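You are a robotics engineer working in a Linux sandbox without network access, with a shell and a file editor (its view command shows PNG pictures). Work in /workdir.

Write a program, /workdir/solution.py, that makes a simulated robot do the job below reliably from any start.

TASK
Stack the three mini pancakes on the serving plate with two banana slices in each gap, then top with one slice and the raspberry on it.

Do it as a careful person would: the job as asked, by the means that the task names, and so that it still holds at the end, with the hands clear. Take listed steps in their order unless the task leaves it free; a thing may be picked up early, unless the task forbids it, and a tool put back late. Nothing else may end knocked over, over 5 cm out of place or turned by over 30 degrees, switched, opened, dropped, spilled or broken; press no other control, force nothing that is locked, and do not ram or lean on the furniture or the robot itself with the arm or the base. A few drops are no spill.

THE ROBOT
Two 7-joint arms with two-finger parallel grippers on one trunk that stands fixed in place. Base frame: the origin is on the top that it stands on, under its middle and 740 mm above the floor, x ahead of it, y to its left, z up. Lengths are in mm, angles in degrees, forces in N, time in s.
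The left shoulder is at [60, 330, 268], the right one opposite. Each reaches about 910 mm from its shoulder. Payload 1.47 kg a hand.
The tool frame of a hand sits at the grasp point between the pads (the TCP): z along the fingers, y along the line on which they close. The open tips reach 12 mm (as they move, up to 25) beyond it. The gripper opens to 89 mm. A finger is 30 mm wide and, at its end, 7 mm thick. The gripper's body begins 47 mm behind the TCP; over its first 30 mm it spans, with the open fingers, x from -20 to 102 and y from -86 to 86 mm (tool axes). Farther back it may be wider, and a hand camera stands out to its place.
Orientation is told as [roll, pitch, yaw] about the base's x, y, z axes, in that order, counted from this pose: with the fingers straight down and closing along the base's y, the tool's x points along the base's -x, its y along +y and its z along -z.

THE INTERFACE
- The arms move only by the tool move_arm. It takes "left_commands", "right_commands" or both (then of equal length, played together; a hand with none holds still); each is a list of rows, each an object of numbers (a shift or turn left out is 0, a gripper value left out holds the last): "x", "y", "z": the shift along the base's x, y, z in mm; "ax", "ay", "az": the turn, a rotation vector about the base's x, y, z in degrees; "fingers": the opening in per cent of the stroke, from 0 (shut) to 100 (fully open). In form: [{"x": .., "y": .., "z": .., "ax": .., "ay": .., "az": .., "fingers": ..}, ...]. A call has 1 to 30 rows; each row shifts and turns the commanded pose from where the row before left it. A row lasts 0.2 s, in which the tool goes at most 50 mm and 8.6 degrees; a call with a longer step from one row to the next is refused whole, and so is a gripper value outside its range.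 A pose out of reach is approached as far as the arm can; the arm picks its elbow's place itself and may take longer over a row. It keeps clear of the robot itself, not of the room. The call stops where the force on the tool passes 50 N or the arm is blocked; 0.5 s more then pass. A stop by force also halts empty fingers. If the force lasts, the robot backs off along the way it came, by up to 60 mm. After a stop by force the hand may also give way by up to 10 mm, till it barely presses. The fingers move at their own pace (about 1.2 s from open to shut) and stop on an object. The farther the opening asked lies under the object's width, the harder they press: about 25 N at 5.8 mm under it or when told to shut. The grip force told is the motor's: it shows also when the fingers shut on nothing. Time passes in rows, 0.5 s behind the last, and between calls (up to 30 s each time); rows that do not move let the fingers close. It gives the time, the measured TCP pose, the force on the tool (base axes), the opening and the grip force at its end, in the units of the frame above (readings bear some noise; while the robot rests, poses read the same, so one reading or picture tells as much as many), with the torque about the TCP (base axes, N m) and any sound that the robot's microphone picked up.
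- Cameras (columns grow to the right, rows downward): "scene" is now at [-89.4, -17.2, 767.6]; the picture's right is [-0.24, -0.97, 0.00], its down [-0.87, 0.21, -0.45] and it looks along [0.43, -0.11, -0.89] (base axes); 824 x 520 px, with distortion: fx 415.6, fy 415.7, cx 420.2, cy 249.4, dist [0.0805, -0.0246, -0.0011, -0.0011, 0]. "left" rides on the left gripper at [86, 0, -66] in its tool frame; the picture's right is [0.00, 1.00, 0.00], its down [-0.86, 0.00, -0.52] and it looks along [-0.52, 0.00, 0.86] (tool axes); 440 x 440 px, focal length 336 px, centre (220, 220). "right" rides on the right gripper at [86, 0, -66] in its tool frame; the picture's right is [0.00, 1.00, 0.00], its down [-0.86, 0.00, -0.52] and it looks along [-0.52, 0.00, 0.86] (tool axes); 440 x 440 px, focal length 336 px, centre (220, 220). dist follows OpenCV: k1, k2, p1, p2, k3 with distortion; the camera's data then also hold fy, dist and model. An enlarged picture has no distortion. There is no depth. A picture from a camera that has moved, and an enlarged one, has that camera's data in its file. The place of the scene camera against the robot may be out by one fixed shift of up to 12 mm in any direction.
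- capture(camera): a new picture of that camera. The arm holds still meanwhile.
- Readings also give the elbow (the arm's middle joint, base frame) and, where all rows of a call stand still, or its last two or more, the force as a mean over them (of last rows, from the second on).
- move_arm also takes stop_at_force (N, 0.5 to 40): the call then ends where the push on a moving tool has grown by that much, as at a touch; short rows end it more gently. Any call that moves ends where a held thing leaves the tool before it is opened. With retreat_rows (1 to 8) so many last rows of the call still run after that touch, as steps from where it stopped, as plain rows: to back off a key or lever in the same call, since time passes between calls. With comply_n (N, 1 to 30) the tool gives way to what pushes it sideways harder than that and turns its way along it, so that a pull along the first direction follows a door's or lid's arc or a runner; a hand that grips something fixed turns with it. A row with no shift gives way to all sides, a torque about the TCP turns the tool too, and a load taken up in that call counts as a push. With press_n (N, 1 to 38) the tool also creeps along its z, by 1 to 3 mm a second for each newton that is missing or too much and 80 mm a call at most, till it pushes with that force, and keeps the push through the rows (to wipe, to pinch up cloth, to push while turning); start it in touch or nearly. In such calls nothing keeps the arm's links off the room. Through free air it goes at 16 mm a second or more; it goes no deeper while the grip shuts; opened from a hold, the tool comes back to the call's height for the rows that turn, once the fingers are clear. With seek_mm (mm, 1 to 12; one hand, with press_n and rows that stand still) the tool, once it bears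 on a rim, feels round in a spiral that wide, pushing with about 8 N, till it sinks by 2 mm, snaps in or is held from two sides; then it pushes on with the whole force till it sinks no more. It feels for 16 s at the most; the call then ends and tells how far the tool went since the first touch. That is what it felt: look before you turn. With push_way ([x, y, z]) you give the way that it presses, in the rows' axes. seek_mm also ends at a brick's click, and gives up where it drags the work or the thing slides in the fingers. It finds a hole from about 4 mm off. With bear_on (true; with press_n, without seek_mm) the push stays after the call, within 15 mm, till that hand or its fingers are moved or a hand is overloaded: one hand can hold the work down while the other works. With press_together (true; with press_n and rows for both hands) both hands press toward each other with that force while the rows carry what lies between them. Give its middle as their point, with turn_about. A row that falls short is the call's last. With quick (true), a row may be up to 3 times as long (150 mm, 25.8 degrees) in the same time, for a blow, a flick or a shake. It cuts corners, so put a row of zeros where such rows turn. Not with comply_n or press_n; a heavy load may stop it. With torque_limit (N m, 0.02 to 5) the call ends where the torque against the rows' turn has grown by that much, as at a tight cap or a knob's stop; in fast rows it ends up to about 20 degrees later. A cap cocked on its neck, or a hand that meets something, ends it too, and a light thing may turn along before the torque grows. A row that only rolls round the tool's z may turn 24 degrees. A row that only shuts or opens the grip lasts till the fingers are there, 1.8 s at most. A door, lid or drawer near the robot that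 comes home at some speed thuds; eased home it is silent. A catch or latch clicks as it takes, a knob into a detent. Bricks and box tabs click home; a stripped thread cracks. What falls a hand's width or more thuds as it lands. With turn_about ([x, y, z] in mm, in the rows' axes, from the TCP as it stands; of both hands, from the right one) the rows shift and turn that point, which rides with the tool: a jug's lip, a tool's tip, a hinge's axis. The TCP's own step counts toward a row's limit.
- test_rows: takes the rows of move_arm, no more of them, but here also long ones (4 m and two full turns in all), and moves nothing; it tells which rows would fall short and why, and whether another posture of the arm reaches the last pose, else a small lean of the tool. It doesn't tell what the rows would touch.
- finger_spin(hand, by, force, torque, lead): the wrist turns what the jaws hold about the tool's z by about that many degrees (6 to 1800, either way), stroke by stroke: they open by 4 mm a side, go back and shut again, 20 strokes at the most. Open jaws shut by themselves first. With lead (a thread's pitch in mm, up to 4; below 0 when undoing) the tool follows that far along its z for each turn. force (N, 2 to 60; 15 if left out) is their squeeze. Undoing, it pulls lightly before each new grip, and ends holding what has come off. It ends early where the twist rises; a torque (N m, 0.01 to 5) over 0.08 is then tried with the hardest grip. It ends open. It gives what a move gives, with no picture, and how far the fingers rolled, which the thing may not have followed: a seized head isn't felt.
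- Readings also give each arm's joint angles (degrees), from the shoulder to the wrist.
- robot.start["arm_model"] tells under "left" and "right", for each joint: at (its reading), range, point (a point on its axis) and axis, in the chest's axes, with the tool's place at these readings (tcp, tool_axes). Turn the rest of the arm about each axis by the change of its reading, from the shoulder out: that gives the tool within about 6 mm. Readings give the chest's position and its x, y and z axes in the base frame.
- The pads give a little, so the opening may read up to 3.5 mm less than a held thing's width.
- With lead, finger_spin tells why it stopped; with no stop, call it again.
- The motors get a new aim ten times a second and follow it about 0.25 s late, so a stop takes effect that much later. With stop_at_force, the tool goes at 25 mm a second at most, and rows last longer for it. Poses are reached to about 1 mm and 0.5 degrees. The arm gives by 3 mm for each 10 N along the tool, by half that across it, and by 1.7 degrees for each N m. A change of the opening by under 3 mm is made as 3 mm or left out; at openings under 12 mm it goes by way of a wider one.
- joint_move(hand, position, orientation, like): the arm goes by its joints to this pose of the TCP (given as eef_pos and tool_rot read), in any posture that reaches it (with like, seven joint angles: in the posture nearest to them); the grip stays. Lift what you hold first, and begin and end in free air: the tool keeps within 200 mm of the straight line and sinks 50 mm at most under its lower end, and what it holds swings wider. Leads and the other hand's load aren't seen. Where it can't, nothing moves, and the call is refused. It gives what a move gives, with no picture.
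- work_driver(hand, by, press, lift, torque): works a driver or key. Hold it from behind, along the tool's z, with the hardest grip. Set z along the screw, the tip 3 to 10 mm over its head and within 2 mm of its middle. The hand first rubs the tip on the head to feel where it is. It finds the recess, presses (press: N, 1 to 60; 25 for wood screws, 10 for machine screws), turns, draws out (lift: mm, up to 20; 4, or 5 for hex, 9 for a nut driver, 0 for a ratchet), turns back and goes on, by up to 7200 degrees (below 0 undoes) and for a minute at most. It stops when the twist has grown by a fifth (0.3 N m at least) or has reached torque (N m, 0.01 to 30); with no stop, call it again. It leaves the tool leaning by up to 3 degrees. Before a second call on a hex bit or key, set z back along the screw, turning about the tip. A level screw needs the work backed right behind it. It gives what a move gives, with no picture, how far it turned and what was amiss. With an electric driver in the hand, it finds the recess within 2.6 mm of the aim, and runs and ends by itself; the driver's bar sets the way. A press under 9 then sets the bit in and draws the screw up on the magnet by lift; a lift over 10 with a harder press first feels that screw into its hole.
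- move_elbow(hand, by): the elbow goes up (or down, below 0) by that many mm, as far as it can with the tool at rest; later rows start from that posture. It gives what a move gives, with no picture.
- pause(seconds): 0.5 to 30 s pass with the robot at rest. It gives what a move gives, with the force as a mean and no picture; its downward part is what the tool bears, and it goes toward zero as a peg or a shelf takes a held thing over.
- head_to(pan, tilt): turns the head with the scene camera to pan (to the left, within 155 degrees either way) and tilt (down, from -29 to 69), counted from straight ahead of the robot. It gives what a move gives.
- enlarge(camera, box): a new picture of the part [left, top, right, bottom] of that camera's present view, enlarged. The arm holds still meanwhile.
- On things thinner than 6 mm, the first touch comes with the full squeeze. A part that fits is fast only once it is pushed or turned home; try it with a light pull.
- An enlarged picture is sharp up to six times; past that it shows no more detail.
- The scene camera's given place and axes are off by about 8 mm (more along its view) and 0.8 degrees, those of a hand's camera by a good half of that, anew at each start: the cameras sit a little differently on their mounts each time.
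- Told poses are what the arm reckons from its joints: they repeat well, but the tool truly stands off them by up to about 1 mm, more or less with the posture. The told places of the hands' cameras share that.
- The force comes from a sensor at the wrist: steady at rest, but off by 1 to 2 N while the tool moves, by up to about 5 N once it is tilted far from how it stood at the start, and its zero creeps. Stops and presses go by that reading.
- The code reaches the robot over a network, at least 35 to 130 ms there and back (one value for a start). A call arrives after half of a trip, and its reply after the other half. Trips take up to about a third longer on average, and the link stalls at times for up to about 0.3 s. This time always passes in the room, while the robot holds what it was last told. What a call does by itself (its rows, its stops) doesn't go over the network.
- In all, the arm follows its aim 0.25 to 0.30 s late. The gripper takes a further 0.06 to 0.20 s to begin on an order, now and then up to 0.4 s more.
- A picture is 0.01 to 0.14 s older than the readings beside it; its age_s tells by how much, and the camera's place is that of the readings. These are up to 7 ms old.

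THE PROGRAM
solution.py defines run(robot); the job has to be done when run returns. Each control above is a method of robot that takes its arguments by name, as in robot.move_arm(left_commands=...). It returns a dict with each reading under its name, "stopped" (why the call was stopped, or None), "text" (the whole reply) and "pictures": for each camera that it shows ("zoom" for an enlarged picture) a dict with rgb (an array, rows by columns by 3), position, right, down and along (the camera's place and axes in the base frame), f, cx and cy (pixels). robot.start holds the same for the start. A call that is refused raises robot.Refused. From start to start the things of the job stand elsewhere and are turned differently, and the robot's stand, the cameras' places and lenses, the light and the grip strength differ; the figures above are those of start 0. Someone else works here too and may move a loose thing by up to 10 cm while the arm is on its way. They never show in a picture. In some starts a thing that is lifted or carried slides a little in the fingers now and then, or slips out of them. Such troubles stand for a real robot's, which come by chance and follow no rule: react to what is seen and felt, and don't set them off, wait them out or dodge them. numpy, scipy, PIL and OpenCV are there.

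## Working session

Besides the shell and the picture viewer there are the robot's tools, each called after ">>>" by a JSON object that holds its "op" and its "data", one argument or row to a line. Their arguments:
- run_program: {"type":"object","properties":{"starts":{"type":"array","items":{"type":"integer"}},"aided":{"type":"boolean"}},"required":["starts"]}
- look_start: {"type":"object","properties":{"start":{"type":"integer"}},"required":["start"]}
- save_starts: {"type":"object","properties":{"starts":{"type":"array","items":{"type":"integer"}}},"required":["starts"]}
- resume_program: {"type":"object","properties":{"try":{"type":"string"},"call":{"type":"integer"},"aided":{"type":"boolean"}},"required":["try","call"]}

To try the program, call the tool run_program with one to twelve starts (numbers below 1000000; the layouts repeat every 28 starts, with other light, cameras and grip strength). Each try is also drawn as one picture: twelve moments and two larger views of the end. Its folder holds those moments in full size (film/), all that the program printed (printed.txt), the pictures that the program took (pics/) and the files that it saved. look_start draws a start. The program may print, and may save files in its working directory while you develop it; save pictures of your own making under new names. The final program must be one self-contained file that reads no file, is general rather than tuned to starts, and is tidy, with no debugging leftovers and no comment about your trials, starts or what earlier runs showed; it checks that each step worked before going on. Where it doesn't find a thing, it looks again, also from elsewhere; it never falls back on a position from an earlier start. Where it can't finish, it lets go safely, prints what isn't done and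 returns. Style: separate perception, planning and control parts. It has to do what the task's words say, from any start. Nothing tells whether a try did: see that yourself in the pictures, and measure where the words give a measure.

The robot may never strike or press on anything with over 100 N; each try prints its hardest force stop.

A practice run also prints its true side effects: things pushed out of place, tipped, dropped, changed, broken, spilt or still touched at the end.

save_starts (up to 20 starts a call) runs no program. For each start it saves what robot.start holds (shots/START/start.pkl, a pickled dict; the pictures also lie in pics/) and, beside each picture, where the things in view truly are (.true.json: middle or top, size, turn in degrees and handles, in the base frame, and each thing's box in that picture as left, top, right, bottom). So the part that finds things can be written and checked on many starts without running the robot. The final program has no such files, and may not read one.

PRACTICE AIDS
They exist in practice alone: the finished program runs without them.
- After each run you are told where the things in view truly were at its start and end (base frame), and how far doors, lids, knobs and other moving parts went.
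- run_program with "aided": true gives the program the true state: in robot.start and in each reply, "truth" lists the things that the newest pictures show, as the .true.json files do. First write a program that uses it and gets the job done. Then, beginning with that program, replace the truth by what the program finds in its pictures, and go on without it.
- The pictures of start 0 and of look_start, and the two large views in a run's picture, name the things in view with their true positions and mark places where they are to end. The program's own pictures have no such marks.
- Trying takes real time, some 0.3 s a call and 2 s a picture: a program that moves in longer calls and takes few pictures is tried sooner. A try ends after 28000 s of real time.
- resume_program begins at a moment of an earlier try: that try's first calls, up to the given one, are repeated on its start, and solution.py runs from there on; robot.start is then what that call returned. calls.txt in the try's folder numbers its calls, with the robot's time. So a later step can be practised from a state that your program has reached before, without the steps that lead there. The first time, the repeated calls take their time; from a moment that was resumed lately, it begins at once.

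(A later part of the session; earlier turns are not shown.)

```bash
cd /workdir && cat dev/p0_head.py && cat dev/p1_see.py
```

```text
"""Stacks three mini pancakes with banana slices between them and a raspberry on top.

Lengths are in mm, angles in degrees, forces in N; places are in the robot's base frame.
Parts: the things and the hand's geometry, perception, planning, control, the job.
"""
from dataclasses import dataclass, field, replace
from itertools import product

import cv2
import numpy as np
from scipy import ndimage
from scipy.optimize import least_squares
from scipy.spatial.transform import Rotation

UP = np.array([0.0, 0.0, 1.0])


# ======================================================================================
# The things and the hand's geometry
# ======================================================================================

@dataclass(frozen=True)
class Kind:
    """A sort of round thing."""
    name: str
    radius: float
    height: float

    @property
    def width(self):
        return 2 * self.radius


PANCAKE = Kind("pancake", 29.0, 11.0)
SLICE = Kind("banana slice", 13.3, 10.0)
BERRY = Kind("raspberry", 10.2, 18.0)
PLATE = Kind("plate", 85.0, 14.0)
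RECIPE = [(PANCAKE, 1), (SLICE, 2), (PANCAKE, 1), (SLICE, 2), (PANCAKE, 1), (SLICE, 1), (BERRY, 1)]

# Circles, as (radius, height above the middle), that outline what a camera tells apart by colour.
RIMS = {PANCAKE: [(27.3, 5.5), (27.7, 3.2)], SLICE: [(13.4, 5.0), (13.4, -4.6)], BERRY: [(10.2, 0.0)],
        PLATE: [(85.0, 7.0)]}

WORK_AREA = np.array([[70.0, -740.0], [560.0, 740.0]])
BOARD_HALF = np.array([120.0, 430.0])
BOARD_TOP = 14.0
PLATE_FLOOR = 5.0           # the plate's well, above its foot
CARD_GAP = 20.0             # the recipe card's foot stands at least this far behind the board
CARD_SLOPE = 0.7            # and the card leans back by this much per mm of height

STROKE = 89.0
FINGER_HALF = 15.0
CAMERA_PLACE = np.array([86.0, 0.0, -66.0])     # in the tool frame
CLEAR_RAY = np.array([-0.36, 0.0, 0.933])       # the middle of what the camera sees past the fingers


@dataclass(eq=False)
class Thing:
    kind: Kind
    centre: np.ndarray
    normal: np.ndarray = field(default_factory=UP.copy)

    @property
    def lean(self):
        return np.degrees(np.arccos(np.clip(self.normal[2], -1, 1)))

    @property
    def half_height(self):
        lean = np.radians(self.lean)
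        return self.kind.height / 2 * abs(np.cos(lean)) + self.kind.radius * np.sin(lean)

    @property
    def top(self):
        return self.centre[2] + self.half_height

    @property
    def bottom(self):
        return self.centre[2] - self.half_height


def lying(kind, place, support):
    """A thing of this kind that lies flat at `place` on a support of that height."""
    return Thing(kind, np.array([place[0], place[1], support + kind.height / 2]))


@dataclass
class Board:
    centre: np.ndarray
    turn: float

    def local(self, points):
        offset = np.asarray(points)[..., :2] - self.centre
        return np.stack([offset @ heading(self.turn)[:2], offset @ heading(self.turn + 90)[:2]], -1)

    def outside(self, points):
        """How far the points lie outside the board's outline (below 0: inside)."""
        over = np.abs(self.local(points)) - BOARD_HALF
        return np.linalg.norm(np.maximum(over, 0), axis=-1) + np.minimum(over.max(-1), 0)


@dataclass(frozen=True, eq=False)
class Pose:
    """A tool pose with a level closing line. The camera's side points to `azimuth`;
    a `tilt` above 0 leans the wrist to that side."""
    place: np.ndarray
    azimuth: float
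    tilt: float = 0.0

    @property
    def axes(self):
        out, tilt = heading(self.azimuth), np.radians(self.tilt)
        x = out * np.cos(tilt) - UP * np.sin(tilt)
        z = -out * np.sin(tilt) - UP * np.cos(tilt)
        return np.column_stack([x, heading(self.azimuth - 90), z])

    def shifted(self, shift):
        return replace(self, place=self.place + shift)


def heading(angle):
    return np.array([np.cos(np.radians(angle)), np.sin(np.radians(angle)), 0.0])


def bearing(vector):
    return np.degrees(np.arctan2(vector[1], vector[0]))


def wrap(angle):
    return (angle + 180.0) % 360.0 - 180.0


def unit(vector):
    return vector / np.linalg.norm(vector, axis=-1, keepdims=True)


def apart(a, b):
    """The level distance between two places."""
    return float(np.hypot(a[0] - b[0], a[1] - b[1]))


def tip_reach(opening):
    """How far the finger tips stand beyond the TCP; they ride on links 55 mm long."""
    return np.sqrt(55.0 ** 2 - (opening / 2 - 9.0) ** 2) - 29.9


def finger_points(opening):
    """Points on the outline of both fingers' ends, in the tool frame."""
    tip, half = tip_reach(opening), opening / 2
    return np.array([(x, side * (half + out), tip - back)
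                     for side in (-1, 1) for x in np.linspace(-FINGER_HALF, FINGER_HALF, 5)
                     for out, back in ((0, 0), (7, 0), (0, 12), (9, 12))])


def link_points(opening):
    """Points on the outline of the links that carry the fingers, in the tool frame."""
    tip, half = tip_reach(opening), opening / 2
    return np.array([(x, side * (half + out), tip - back) for side in (-1, 1) for x in (-17, 17)
                     for out, back in ((14, 25), (26, 42), (42, 60), (0, 42))])


def hand_points(opening):
    """Points on the outline of the rest of the hand and the wrist, in the tool frame."""
    camera = [(x, y, -47) for x in (40, 70, 102) for y in (-16, 16)]
    body = [(radius * np.cos(a), radius * np.sin(a), z) for a in np.arange(8) * np.pi / 4
            for radius, z in ((28, -47), (55, -100), (60, -170), (75, -250))]
    return np.vstack([link_points(opening), camera, body])


# ======================================================================================
# Perception
# ======================================================================================

EDGE_STEP = 0.3             # the least drop in likeness that counts as a thing's edge
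EDGE_COUNT = 48             # places round an outline where its edge is looked for
SPOKES = np.array([heading(angle)[:2] for angle in np.arange(0, 360, 3.75)])


@dataclass
class Mount:
    """How a camera sits on its hand, in the tool frame, and how it shows white."""
    position: np.ndarray
    axes: np.ndarray
    white: np.ndarray = field(default_factory=lambda: np.zeros(3))

    def adjusted(self, change):
        return replace(self, position=self.position + change[:3],
                       axes=Rotation.from_rotvec(np.radians(change[3:6])).as_matrix() @ self.axes)


class View:
    """A hand camera's picture, with the pose and the opening of the hand that took it."""

    def __init__(self, picture, place, axes, opening, mount):
        self.rgb = cv2.GaussianBlur(np.asarray(picture["rgb"], np.float32), (0, 0), 0.8)
        self.focal, self.middle = picture["f"], np.array([picture["cx"], picture["cy"]]) - 0.5
        self.place, self.axes, self.opening, self.mount = place, axes, opening, mount
        self.clear = np.ones(self.rgb.shape[:2], np.uint8)
        fingers = np.vstack([finger_points(opening), link_points(opening)])
        for side in (-1, 1):
            corners = self.project(fingers[fingers[:, 1] * side > 0] @ axes.T + place)
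            cv2.fillConvexPoly(self.clear, cv2.convexHull(corners.astype(np.int32)), 0)
        self.clear = cv2.erode(self.clear, np.ones((13, 13), np.uint8)).astype(np.float32)

    @property
    def eye(self):
        return self.place + self.axes @ self.mount.position

    def project(self, points, mount=None):
        mount = mount or self.mount
        seen = ((points - self.place) @ self.axes - mount.position) @ mount.axes
        return self.middle + self.focal * seen[..., :2] / np.maximum(seen[..., 2:], 1.0)

    def on_level(self, pixels, height):
        """Where the sight lines of the pixels meet that height."""
        flat = (np.asarray(pixels, float) - self.middle) / self.focal
        rays = np.concatenate([flat, np.ones_like(flat[..., :1])], -1) @ (self.axes @ self.mount.axes).T
        return self.eye + rays * (height - self.eye[2]) / np.minimum(rays[..., 2:], -1e-3)

    def sees(self, points):
        return sample(self.clear, self.project(points)) > 0.5

    def colours(self):
        """Redness, yellowness and brightness of each pixel, as logarithms."""
        logs = np.log(self.rgb + 8.0) - self.mount.white.astype(np.float32)
        return logs[..., 0] - logs[..., 1], logs[..., 1] - logs[..., 2], logs.mean(-1)

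    def likeness(self, kind):
        """A picture in which things of that kind stand out by about 1 from all else."""
        red, yellow, light = self.colours()
        orange = red - 0.23 * yellow
        if kind is PLATE:
            return np.exp(light) / 110.0 - 2.0 * np.maximum(yellow, 0.0)
        if kind is SLICE:
            return light + 4.0 * np.minimum(yellow, 0.25) - 5.0 * np.clip(orange, 0.0, 0.3)
        lit = np.clip((light - 3.4) / 0.4, 0.0, 1.0)
        if kind is PANCAKE:
            return lit * np.clip((np.minimum(orange, yellow) - 0.09) / 0.12, 0.0, 1.0)
        return np.clip((red - yellow - 0.1) / 0.4, 0.0, 1.0)

    def coloured(self, kind):
        """The pixels whose colour a thing of that kind can have."""
        if kind is SLICE:
            red, yellow, _ = self.colours()
            return (yellow > 0.05) & (red - 0.23 * yellow < 0.085)
        return self.likeness(kind) > 0.4


def sample(image, pixels):
    """The image's values at a list or a grid of pixels; NaN outside."""
    grid = np.asarray(pixels, np.float32)
    if not grid.size:
        return np.zeros(grid.shape[:-1])
    values = cv2.remap(image, grid.reshape((1,) * (3 - grid.ndim) + grid.shape), None, cv2.INTER_LINEAR,
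                       borderMode=cv2.BORDER_CONSTANT, borderValue=np.nan)
    return values.reshape(grid.shape[:-1])


def level_grid(low, high, step, height):
    x, y = np.meshgrid(np.arange(low[0], high[0], step), np.arange(low[1], high[1], step), indexing="ij")
    return np.stack([x, y, np.full_like(x, height)], -1)


def from_above(view, image, grid):
    """The image laid out on a level grid; NaN where the view doesn't show it."""
    return np.where(view.sees(grid), sample(image, view.project(grid)), np.nan)


def shape(thing, eye):
    """Points whose outline is that of the part of the thing that has its kind's colour."""
    kind = thing.kind
    normal = thing.normal if thing.normal @ (eye - thing.centre) > 0 else -thing.normal
    if kind is BERRY:
        normal = unit(eye - thing.centre)
    across = unit(np.cross(normal, [0.6, 0.8, 0.0] if abs(normal[2]) > 0.5 else UP))
    rim = SPOKES @ np.array([across, np.cross(normal, across)])
    return np.vstack([thing.centre + rim * radius + normal * height for radius, height in RIMS[kind]])


def trace(view, image, points, reach):
    """Looks for the edge along the points' outline. Gives the edge's pixels and outward
    directions, and the number of places at which it should have shown."""
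    hull = cv2.convexHull(view.project(points).astype(np.float32))[:, 0]
    hull = np.vstack([hull, hull[:1]])
    run = np.append(0.0, np.cumsum(np.linalg.norm(np.diff(hull, axis=0), axis=1)))
    marks = np.linspace(0.0, run[-1], EDGE_COUNT, endpoint=False)
    outline = np.column_stack([np.interp(marks, run, hull[:, k]) for k in (0, 1)])
    along = unit(np.roll(outline, -1, 0) - np.roll(outline, 1, 0) + 1e-9)
    outward = np.column_stack([along[:, 1], -along[:, 0]])
    offsets = np.arange(-int(reach) - 4, int(reach) + 5)
    lines = outline[:, None] + outward[:, None] * offsets[:, None]
    profiles = sample(image, lines)
    profiles[~(sample(view.clear, lines) > 0.5)] = np.nan
    drops = ndimage.correlate1d(profiles, np.array([2, 3, 2, 0, -2, -3, -2]) / 7.0, axis=1)[:, 3:-3]
    offsets = offsets[3:-3]
    shown = np.isfinite(drops[:, len(offsets) // 2])
    drops = np.nan_to_num(drops)
    best = 1 + np.argmax((drops * (1.0 - 0.4 * (offsets / reach) ** 2))[:, 1:-1], axis=1)
    before, peak, after = (drops[np.arange(EDGE_COUNT), best + k] for k in (-1, 0, 1))
    found = shown & (peak > EDGE_STEP) & (peak >= np.maximum(before, after))
    offset = offsets[best] + (after - before) / np.maximum(2 * (2 * peak - before - after), 1e-6)
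    return (outline + outward * offset[:, None])[found], outward[found], int(shown.sum())


def misfit(pixels, edges):
    """How far the outline of the pixels stands outside each point of the edge."""
    points, outward, _ = edges
    return (pixels @ outward.T).max(0) - (points * outward).sum(1)


def has_colour(view, thing):
    """Whether the view shows the kind's colour inside the thing's outline."""
    inside = (shape(thing, view.eye) - thing.centre) * 0.6 + thing.centre
    shares = sample(view.coloured(thing.kind).astype(np.float32), view.project(inside[view.sees(inside)]))
    return shares.size > 20 and shares.mean() > 0.5


@dataclass
class Match:
    """A thing as fitted to views: the share of its outline that showed where it should."""
    thing: Thing
    support: float


def fit(views, make, spread, reach):
    """Fits the thing `make(change)` to the views. `spread` tells how large each part of the
    change may well be, and `reach` how many mm from the first outline the edge may lie."""
    change = np.zeros(len(spread))
    kind = make(change).kind
    images = [view.likeness(kind) for view in views]
    for width in (reach, max(reach / 2, 3.0), 3.0):
        thing = make(change)
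        scales = [view.focal / np.linalg.norm(thing.centre - view.eye) for view in views]
        edges = [trace(view, image, shape(thing, view.eye), max(width * scale, 5.0))
                 for view, image, scale in zip(views, images, scales)]

        def errors(trial):
            moved = make(trial)
            return np.concatenate([misfit(view.project(shape(moved, view.eye)), edge) / scale
                                   for view, edge, scale in zip(views, edges, scales)] + [trial / spread])

        change = least_squares(errors, change, loss="cauchy", f_scale=width / 3, x_scale=spread,
                               max_nfev=12, ftol=1e-4).x
    thing = make(change)
    near = np.abs(errors(change)[:-len(spread)]) < max(1.6, 3.0 / max(scales))
    shown = max(sum(edge[2] for edge in edges), EDGE_COUNT / 3)
    return Match(thing, float(near.sum() / shown) if any(has_colour(view, thing) for view in views) else 0.0)


def fit_level(views, thing, reach):
    """Fits a thing's place, its height and lean being known."""
    return fit(views, lambda change: replace(thing, centre=thing.centre + np.append(change, 0.0)),
               np.full(2, 30.0), reach)


def fit_free(views, thing, reach):
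    """Fits a thing's place, height and lean."""
    across = unit(np.cross(thing.normal, [0.6, 0.8, 0.1]))
    ways = np.array([across, np.cross(thing.normal, across)])

    def make(change):
        normal = UP if thing.kind is BERRY else unit(thing.normal + change[3:] @ ways)
        return Thing(thing.kind, thing.centre + change[:3], normal * np.copysign(1.0, normal[2]))

    return fit(views, make, np.array([30.0, 30.0, 30.0, 1.0, 1.0]), reach)


def find_plate(views):
    """The plate as the place that is most evenly brighter within its radius than outside."""
    step = 4.0
    grid = level_grid(*WORK_AREA, step, BOARD_TOP + PLATE.height)
    sums, counts = np.zeros(grid.shape[:2]), np.zeros(grid.shape[:2])
    for view in views:
        image = from_above(view, view.likeness(PLATE), grid)
        for spoke in SPOKES[::4]:
            inner, outer = (ndimage.shift(image, -np.round(spoke * (PLATE.radius + band) / step), order=0, cval=np.nan)
                            for band in (-11.0, 11.0))
            sums += np.nan_to_num(np.clip(inner - outer, -0.5, 0.5))
            counts += np.isfinite(inner - outer)
    scores = sums / (counts + 8.0)
    best = np.unravel_index(np.argmax(scores), scores.shape)
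    if scores[best] < 0.25:
        return None
    return fit_level(views, lying(PLATE, grid[best], BOARD_TOP), 14.0).thing


def calibrate(views, plate):
    """Finds how the views' camera truly sits, from pictures of the empty plate.
    Gives that mount and the plate's match."""
    mount, change = views[0].mount, np.zeros(8)
    spread = np.array([6.0, 6.0, 6.0, 0.4, 0.4, 0.4, 30.0, 30.0])
    images = [view.likeness(PLATE) for view in views]

    def rim(trial):
        return shape(replace(plate, centre=plate.centre + np.append(trial[6:], 0.0)), views[0].eye)

    for reach in (40.0, 14.0, 4.0):
        for view in views:
            view.mount = mount.adjusted(change)
        edges = [trace(view, image, rim(change), reach) for view, image in zip(views, images)]

        def errors(trial):
            points, tried = rim(trial), mount.adjusted(trial)
            return np.concatenate([misfit(view.project(points, tried), edge) for view, edge in zip(views, edges)]
                                  + [2.0 * trial / spread])

        change = least_squares(errors, change, loss="soft_l1", f_scale=1.5, x_scale=spread).x
    support = (np.abs(errors(change)[:-8]) < 2.0).sum() / max(sum(edge[2] for edge in edges), 1)
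    plate = replace(plate, centre=plate.centre + np.append(change[6:], 0.0))
    dish = plate.centre + np.pad(SPOKES, ((0, 0), (0, 1))) * PLATE.radius * 0.6
    tones = np.array([np.concatenate([sample(view.rgb[..., k].copy(), view.project(dish)) for view in views])
                      for k in range(3)]).T
    white = np.log(np.nanmedian(tones[tones.max(1) <= max(np.nanpercentile(tones.max(1), 40), 235)], 0) + 8.0)
    return replace(mount.adjusted(change), white=white - white.mean()), Match(plate, float(support))


def find_board(views):
    """The board as the outline that best parts grey from the warm wood round it."""
    grid = level_grid(*WORK_AREA, 2.0, BOARD_TOP)
    warmths = [from_above(view, np.clip(sum(view.colours()[:2]), -0.05, 0.25), grid) for view in views]
    warmth = np.fmax.reduce(warmths)
    sides = [(np.array(out), np.linspace(-0.85, 0.85, 30)[:, None] * BOARD_HALF * np.abs(out[::-1]) + BOARD_HALF * out)
             for out in ((1, 0), (-1, 0), (0, 1), (0, -1))]
    inner_to_outer = [(np.repeat([out], len(line), 0), line) for out, line in sides]
    outward, outline = (np.vstack(part) for part in zip(*inner_to_outer))
    best, span = np.array([*np.mean(WORK_AREA, 0), 0.0]), np.array([140.0, 320.0, 12.0])
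    for step in (10.0, 3.0, 1.0):
        centres = level_grid(best[:2] - span[:2], best[:2] + span[:2] + step / 2, step, 0.0)[..., :2].reshape(-1, 1, 2)
        options = []
        for turn in best[2] + np.arange(-span[2], span[2] + step / 16, step / 8):
            axes = np.array([heading(turn)[:2], heading(turn + 90)[:2]])
            outer, inner = (sample(warmth, ((centres + (outline + outward * band) @ axes - WORK_AREA[0]) / 2.0)[..., ::-1])
                            for band in (step + 0.5, -step - 0.5))
            scores = np.nan_to_num(outer - inner).mean(1)
            options.append((scores.max(), *centres[np.argmax(scores), 0], turn))
        score, *best = max(options)
        best, span = np.array(best), np.array([2 * step, 2 * step, step / 4])
        if step == 10.0 and score < 0.1:
            return None
    return Board(best[:2], best[2])


def spot(view, kind, height, low, high):
    """The places between two corners, at that height, where a patch of the kind's colour
    and about its size shows."""
    grid = level_grid(np.subtract(low, 2 * kind.width), np.add(high, 2 * kind.width), 1.0, height)
    image = from_above(view, view.likeness(kind), grid)
    shown = np.isfinite(image)
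    if not shown.any():
        return []
    image = np.where(shown, image, np.nanmin(image)).astype(np.float32)
    side = int(1.6 * kind.width) | 1
    patches = cv2.morphologyEx(image, cv2.MORPH_TOPHAT, np.ones((side, side), np.uint8)) > 0.4
    patches &= from_above(view, view.coloured(kind).astype(np.float32), grid) > 0.5
    patches = ndimage.binary_fill_holes(patches)
    depth = cv2.distanceTransform(patches.astype(np.uint8), cv2.DIST_L2, 5)
    places = []
    while depth.max() > 0.3 * kind.radius and len(places) < 30:
        middle = grid[np.unravel_index(np.argmax(depth), depth.shape)]
        part = (np.linalg.norm(grid - middle, axis=-1) < 1.4 * kind.radius) & (depth > 0)
        if part.sum() > 0.3 * np.pi * kind.radius ** 2:
            places.append(grid[part].mean(0))
        depth[part] = 0.0
    return [place for place in places if np.all(place[:2] > low) and np.all(place[:2] < high)]


def fit_held(view, held):
    """Fits a thing that should be between the fingers, where it may have slid and turned."""
    def make(change):
        turn = Rotation.from_rotvec([0.0, change[2], 0.0]).as_matrix()
        return Thing(held.kind, view.place + view.axes @ (held.centre + np.append(change[:2], 0.0)),
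                     view.axes @ turn @ held.normal)

    return fit([view], make, np.array([6.0, 0.5, 0.1]), 8.0)


def fit_any(views, thing):
    """Fits a thing that may lie flat, lean or stand, trying each as a start."""
    leans = [] if thing.kind is BERRY else [(35, 90), (70, 60)]
    normals = [thing.normal] + [heading(azimuth) * np.sin(np.radians(lean)) + UP * np.cos(np.radians(lean))
                                for lean, step in leans for azimuth in range(0, 360, step)]
    return max((fit_free(views, replace(thing, normal=normal), 12.0) for normal in normals),
               key=lambda match: match.support)
```

```bash
cd /workdir && cat dev/p2_plan.py && cat dev/p3_ctrl.py
```

```text
# ======================================================================================
# Planning
# ======================================================================================

TIP_GAP = 1.5               # the finger tips stay this far above the underside of what they take
SET_GAP = 0.6               # a thing is let go this far above its support
HOVER = 32.0                # height of the last look above a grasp or a place
TRAVEL_HEIGHT = 165.0       # an empty hand clears the finished stack at this height
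PAIR_SPACING = 30.0         # between the middles of the two slices of a gap
WRIST_LENGTH = 247.0
POST_RADIUS = 65.0          # of the arms' feet


@dataclass
class Scene:
    """What is known of the room."""
    board: Board
    plate: Thing
    loose: list
    posts: list
    layers: list = field(default_factory=list)

    @property
    def stacked(self):
        return [thing for layer in self.layers for thing in layer]

    @property
    def floor(self):
        return self.plate.bottom + PLATE_FLOOR

    def level(self, layer):
        """The height on which that layer of the recipe rests."""
        return self.floor + sum(kind.height for kind, _ in RECIPE[:layer])

    def ground(self, points):
        """The height of the table, the board or the plate's dish under the points."""
        height = np.where(self.board.outside(points) < 0, BOARD_TOP, 0.0)
        radius = np.linalg.norm(np.asarray(points)[..., :2] - self.plate.centre[:2], axis=-1)
        dish = np.interp(radius, [55, PLATE.radius], [self.floor, self.plate.top])
        return np.where(radius < PLATE.radius, dish, height)

    def clearance(self, points, but=(), level=None):
        """The least distance from the points to anything but the given things.
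        What ends below `level` is left out, as it carries the thing worked on."""
        level = -1.0 if level is None else level + 2.0
        gaps = []
        if level < 0:
            gaps.append(points[:, 2])
        if level < BOARD_TOP:
            gaps.append(np.maximum(self.board.outside(points), points[:, 2] - BOARD_TOP))
        behind = self.board.local(points)[:, 0] - BOARD_HALF[0] - CARD_GAP
        gaps.append((points[:, 2] * CARD_SLOPE - behind) * 0.8)
        gaps += [np.linalg.norm(points[:, :2] - post, axis=1) - POST_RADIUS for post in self.posts]
        for thing in [self.plate] + self.loose + self.stacked:
            if thing in but or thing.top < level:
                continue
            radius = np.linalg.norm(points[:, :2] - thing.centre[:2], axis=1)
            over = points[:, 2] - (self.ground(points) if thing is self.plate else thing.top)
            if thing is self.plate and level > self.floor:
                over = np.where(radius < 55, np.inf, over)
            gaps.append(np.maximum(radius - thing.kind.radius, over))
        return min(gap.min() for gap in gaps)


@dataclass
class Transfer:
    """How one arm takes a thing and where it sets it down."""
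    arm: object
    pick: Pose
    place: Pose
    cost: float = 0.0


def approach_opening(kind):
    return 2 * kind.radius + 14.0


def grasp_pose(thing, azimuth, tilt):
    """The pose in which the pads hold the thing across its middle, with their lowest corner
    just above its underside."""
    axes = Pose(thing.centre, azimuth, tilt).axes
    across = unit(np.cross(thing.normal, axes[:, 1]))
    across = across if across @ axes[:, 0] - across @ axes[:, 2] * np.sign(-axes[:, 0] @ thing.normal) > 0 else -across
    slant = np.degrees(np.arctan2(-axes[:, 0] @ thing.normal, -axes[:, 2] @ thing.normal))
    side, share = (1.0 if slant >= 0 else -1.0), 1 - abs(slant) / 45
    corner = (thing.centre + thing.normal * (TIP_GAP - thing.kind.height / 2)
              + across * side * max(FINGER_HALF * share * abs(share), -7.0))
    tip = corner - axes[:, 0] * side * FINGER_HALF
    return Pose(tip - axes[:, 2] * tip_reach(thing.kind.width), azimuth, tilt)


def in_hand(thing, pose):
    """The thing as seen from the tool frame."""
    return Thing(thing.kind, pose.axes.T @ (thing.centre - pose.place), pose.axes.T @ thing.normal)


def carried(held, pose):
    """Where a held thing is when the tool has that pose."""
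    return Thing(held.kind, pose.place + pose.axes @ held.centre, pose.axes @ held.normal)


def setting_pose(held, target, azimuth, tilt):
    """The pose that brings a held thing just above the target's support, the fingers clear."""
    pose = Pose(np.zeros(3), azimuth, tilt)
    thing = carried(held, pose)
    tips = (finger_points(held.kind.width) @ pose.axes.T)[:, 2].min()
    height = target.bottom + SET_GAP - min(thing.bottom, tips - 1.0)
    return pose.shifted(np.append(target.centre[:2] - thing.centre[:2], height))


def crowding(scene, pose, thing, opening, level):
    """The cost of how near the hand comes to other things; infinite where it would touch."""
    fingers = np.vstack([finger_points(opening), finger_points(thing.kind.width)]) @ pose.axes.T + pose.place
    hand = hand_points(opening) @ pose.axes.T + pose.place
    near = scene.clearance(fingers, [thing], level)
    wide = scene.clearance(hand, [thing])
    if near < 1.0 or wide < 5.0 or fingers[:, 2].min() < 1.0:
        return np.inf
    return 12.0 / min(near, 12.0) - 1.0 + 50.0 / min(wide, 25.0) - 2.0


def strain(base, pose):
    """The cost of how awkward a pose is for the arm that stands at `base`."""
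    twist = abs(wrap(pose.azimuth - bearing(pose.place[:2] - base)))
    wrist = apart(pose.place - pose.axes[:, 2] * WRIST_LENGTH, base)
    if twist > 140 or not 150 < wrist < 715:
        return np.inf
    return (twist / 90) ** 2 + (max(230 - wrist, 0) / 20) ** 2 + (max(wrist - 560, 0) / 70) ** 2


def pick_options(scene, base, thing):
    """The ways to take the thing, as (cost, pose), cheapest first."""
    if thing.lean > 0:
        downhill = bearing(thing.normal)
        ways = [(azimuth, tilt) for azimuth in (downhill, downhill + 180) for tilt in range(-30, 31, 10)]
    else:
        outward = bearing(thing.centre[:2] - base)
        ways = product(outward + np.arange(-135, 136, 15), (0, 10, 20))
    options = []
    for azimuth, tilt in ways:
        pose = grasp_pose(thing, azimuth, tilt)
        slant = np.degrees(np.arccos(np.clip(-pose.axes[:, 2] @ thing.normal, -1, 1)))
        cost = strain(base, pose) + slant / 10
        if np.isfinite(cost):
            level = BOARD_TOP if thing.lean > 0 else thing.bottom
            cost += crowding(scene, pose, thing, approach_opening(thing.kind), level)
        if np.isfinite(cost):
            options.append((cost, pose))
    return sorted(options, key=lambda option: option[0])


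def place_options(scene, base, held, target):
    """The ways to set a held thing down at the target, as (cost, pose), cheapest first."""
    level_tilt = np.degrees(np.arctan2(-held.normal[0], -held.normal[2]))
    tilt = float(np.clip(level_tilt, -45, 22))
    rest = abs(level_tilt - tilt)
    if rest > 45:
        return []
    options = []
    for azimuth in bearing(target.centre[:2] - base) + np.arange(-135, 136, 15):
        pose = setting_pose(held, target, azimuth, tilt)
        cost = strain(base, pose) + rest / 10
        if np.isfinite(cost):
            cost += crowding(scene, pose, target, 2 * held.kind.radius + 8, target.bottom)
        if np.isfinite(cost):
            options.append((cost, pose))
    return sorted(options, key=lambda option: option[0])


def transfers(scene, arms, thing, target):
    """The ways for any of the arms to bring the thing to the target, cheapest first."""
    found = []
    for arm in arms:
        placings = {}
        for cost, pick in pick_options(scene, arm.base, thing)[:12]:
            held = in_hand(thing, pick)
            key = round(held.normal[0], 2)
            if key not in placings:
                placings[key] = place_options(scene, arm.base, held, target)[:2]
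            found += [Transfer(arm, pick, place, cost + more) for more, place in placings[key]]
    return sorted(found, key=lambda transfer: transfer.cost)


def free_spot(scene, thing, bases):
    """A clear place on the board near the thing, in easy reach of the arm next to it."""
    base = min(bases, key=lambda b: apart(b, thing.centre))
    others = [other for other in scene.loose + [scene.plate] if other is not thing]

    def cost(place):
        room = min(apart(place, other.centre) - other.kind.radius for other in others) - thing.kind.radius
        return (apart(place, thing.centre) + 8 * max(45 - room, 0)
                + 3 * max(260 - apart(place, base), 0) + 3 * max(apart(place, base) - 480, 0))

    board = scene.board
    places = [board.centre + heading(board.turn)[:2] * a + heading(board.turn + 90)[:2] * b
              for a in np.linspace(-1, 1, 9) * (BOARD_HALF[0] - 55)
              for b in np.linspace(-1, 1, 39) * (BOARD_HALF[1] - 55)]
    return lying(thing.kind, min(places, key=cost), BOARD_TOP)


def next_target(scene, pair_direction):
    """Where the next thing of the recipe belongs, or None when the stack is complete."""
    layers = scene.layers
    unfinished = bool(layers) and len(layers[-1]) < RECIPE[len(layers) - 1][1]
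    index = len(layers) - unfinished
    if index == len(RECIPE):
        return None
    kind, count = RECIPE[index]
    place = np.mean([thing.centre for thing in layers[index - 1]], 0) if index else scene.plate.centre
    if kind is PANCAKE and index:
        place = (place + layers[index - 2][0].centre) / 2
    if unfinished:
        first = layers[-1][0].centre
        place = first + heading(bearing(place - first)) * PAIR_SPACING
    elif count == 2:
        place = place + heading(pair_direction) * PAIR_SPACING / 2
    return lying(kind, place, scene.level(index))


def aimed_pose(point, azimuth, tilt, distance):
    """The pose from which the hand's camera has a clear sight of the point, from that far."""
    axes = Pose(point, azimuth, tilt).axes
    return Pose(point - axes @ (CAMERA_PLACE + CLEAR_RAY * distance), azimuth, tilt)


def viewing_pose(pose, held):
    """A pose above a placing pose from which the camera sees past the held thing."""
    return pose.shifted(UP * (HOVER + 10) - heading(pose.azimuth) * (held.kind.radius + 22))


def route(base, start, goal, twist, step):
    """Poses from start to goal: straight, but bent round the arm's foot, rising early and
    sinking late. `twist` is the hand's turn against the arm at the start."""
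    length = apart(start.place, goal.place)
    goal_twist = wrap(goal.azimuth - bearing(goal.place[:2] - base))
    keep_off = [min(apart(pose.place, base), 260.0) for pose in (start, goal)]
    rise = goal.place[2] - start.place[2]
    ramp = max(1 - 100 / max(length, 1.0), 0.4) if length > 20 else 1.0

    def pose_at(share):
        offset = start.place[:2] + share * (goal.place[:2] - start.place[:2]) - base
        if length > 20:
            offset = unit(offset) * max(np.linalg.norm(offset), np.interp(share, [0, 1], keep_off))
        height = np.interp(share, [0, ramp] if rise > 0 else [1 - ramp, 1], [0, rise])
        return Pose(np.append(base + offset, start.place[2] + height),
                    bearing(offset) + twist + share * (goal_twist - twist),
                    start.tilt + share * (goal.tilt - start.tilt))

    shares = np.linspace(0, 1, 61)
    poses = [pose_at(share) for share in shares]
    effort = np.cumsum([0] + [max(np.linalg.norm(b.place - a.place) / step,
                                  np.hypot(wrap(b.azimuth - a.azimuth), b.tilt - a.tilt) / 7.5)
                              for a, b in zip(poses, poses[1:])])
    marks = np.linspace(0, effort[-1], max(int(np.ceil(effort[-1])), 1) + 1)[1:-1]
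    return [pose_at(share) for share in np.interp(marks, effort, shares)] + [goal]


# ======================================================================================
# Control
# ======================================================================================

GRIPS = {PANCAKE: (0.8, 0.6), SLICE: (0.4, 0.3), BERRY: (0.4, 0.3)}   # closing step, force that holds
TOUCH_FORCE = 2.5
TOOL_AT_ZERO = np.diag([-1.0, 1.0, -1.0])


class Setback(Exception):
    """A step didn't work out; the job looks again and goes on."""


class Arm:
    """One arm with its gripper and its camera."""

    def __init__(self, robot, side):
        self.robot, self.side = robot, side
        model = robot.start["arm_model"][side]
        self.base = np.array(model["point"][0][:2], float)
        self.roll_sign = np.sign(model["axis"][-1][2])
        self.outward = np.sign(self.base[1])
        self.reading = robot.start
        self.mount = Mount()

    def read(self, name):
        return self.reading[f"{self.side}_{name}"]

    @property
    def axes(self):
        return Rotation.from_euler("xyz", self.read("tool_rot"), degrees=True).as_matrix() @ TOOL_AT_ZERO

    @property
    def pose(self):
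        axes = self.axes
        return Pose(np.array(self.read("eef_pos"), float), bearing(axes[:, 1]) + 90,
                    np.degrees(np.arctan2(-axes[2, 0], -axes[2, 2])))

    @property
    def twist(self):
        """The hand's turn against the arm, on the side to which the last joint is wound."""
        wound = self.roll_sign * self.read("joint angles")[-1]
        return wound + wrap(self.pose.azimuth - bearing(self.pose.place[:2] - self.base) - wound)

    @property
    def rest(self):
        return Pose(np.append(self.base, 260.0) + heading(50 * self.outward) * 310, 50 * self.outward)

    def rows(self, poses):
        rows, place, axes = [], self.pose.place, self.axes
        for pose in poses:
            turn = np.degrees(Rotation.from_matrix(pose.axes @ axes.T).as_rotvec())
            rows.append(dict(zip(("x", "y", "z", "ax", "ay", "az"), map(float, (*(pose.place - place), *turn)))))
            place, axes = pose.place, pose.axes
        return rows

    def send(self, rows, **options):
        """Plays the rows; gives the reason why they were stopped, or None."""
        for first in range(0, len(rows), 30):
            self.reading = self.robot.move_arm(**{f"{self.side}_commands": rows[first:first + 30]}, **options)
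            if self.reading["stopped"]:
                return self.reading["stopped"]
        return None

    def path(self, goals, step):
        poses, start, twist = [], self.pose, self.twist
        for goal in goals:
            poses += route(self.base, start, goal, twist, step)
            start, twist = goal, wrap(goal.azimuth - bearing(goal.place[:2] - self.base))
        return poses

    def reaches(self, goals):
        """Whether the arm could go through these poses from where it is."""
        poses, start, twist = [], self.pose, self.twist
        for goal in goals:
            leg = route(self.base, start, goal, twist, 50.0)
            poses += leg[::-1][::int(np.ceil(len(leg) / 5))][::-1]
            start, twist = goal, wrap(goal.azimuth - bearing(goal.place[:2] - self.base))
        if len(poses) > 30:
            poses = poses[::-1][::2][::-1]
        reply = self.robot.test_rows(**{f"{self.side}_commands": self.rows(poses)})
        return "fall short" not in reply["text"]

    def move(self, *goals, step=45.0, opening=None):
        """Goes through the poses in free air."""
        rows = self.rows(self.path(goals, step))
        if opening is not None:
            rows[0]["fingers"] = 100.0 * min(opening / STROKE, 1.0)
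        stopped = self.send(rows)
        miss = np.linalg.norm(self.pose.place - goals[-1].place)
        if stopped or miss > 6.0:
            raise Setback(f"the {self.side} arm didn't arrive ({stopped or f'{miss:.0f} mm short'})")

    def settle(self, goal):
        """Goes to a pose nearby, and corrects what is left."""
        for _ in range(3):
            self.move(goal, step=15.0)
            if np.linalg.norm(self.pose.place - goal.place) < 0.6:
                break

    def lower(self, goal):
        """Goes slowly to the pose, as far as it can without pressing; gives the way left."""
        unloaded = np.array(self.read("force"))
        for _ in range(4):
            self.send(self.rows(self.path([goal], 2.0)), stop_at_force=TOUCH_FORCE)
            left = float(np.linalg.norm(self.pose.place - goal.place))
            if left < 2.0 or np.linalg.norm(self.read("force") - unloaded) > TOUCH_FORCE / 2:
                break
        return left

    def set_opening(self, opening):
        rows = [{"fingers": 100.0 * float(np.clip(opening / STROKE, 0.0, 1.0))}, {}, {}]
        for _ in range(2):
            if not self.send(rows):
                break

    def feel(self, opening):
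        """Closes to that opening; gives the mean grip force, or 0 if the fingers didn't stay there."""
        forces = []
        for row in ({"fingers": 100.0 * opening / STROKE}, {}, {}):
            stopped = self.send([row])
            forces.append(self.read("finger_force"))
            if stopped or forces[-1] > 3.0 or abs(self.read("opening") - opening) > 1.5:
                self.trace.append(('EV',forces,self.read("opening"),stopped))
                return 0.0
        self.trace.append(round(float(np.mean(forces)),2))
        return float(np.mean(forces))

    def grip(self, kind):
        """Closes a little farther each time, till the thing is just felt; tells whether it was."""
        step, force = GRIPS[kind]
        self.trace = []
        for index, opening in enumerate(kind.width + 0.7 - step * np.arange(10)):
            if index:
                self.send([{"fingers": 100.0 * (opening + 4.5) / STROKE}])
            if self.feel(opening) >= force:
                return True
        return False

    def look(self):
        self.shot = self.robot.capture(camera=self.side)
        return View(self.shot["pictures"][self.side], self.pose.place, self.axes, self.read("opening"), self.mount)
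```

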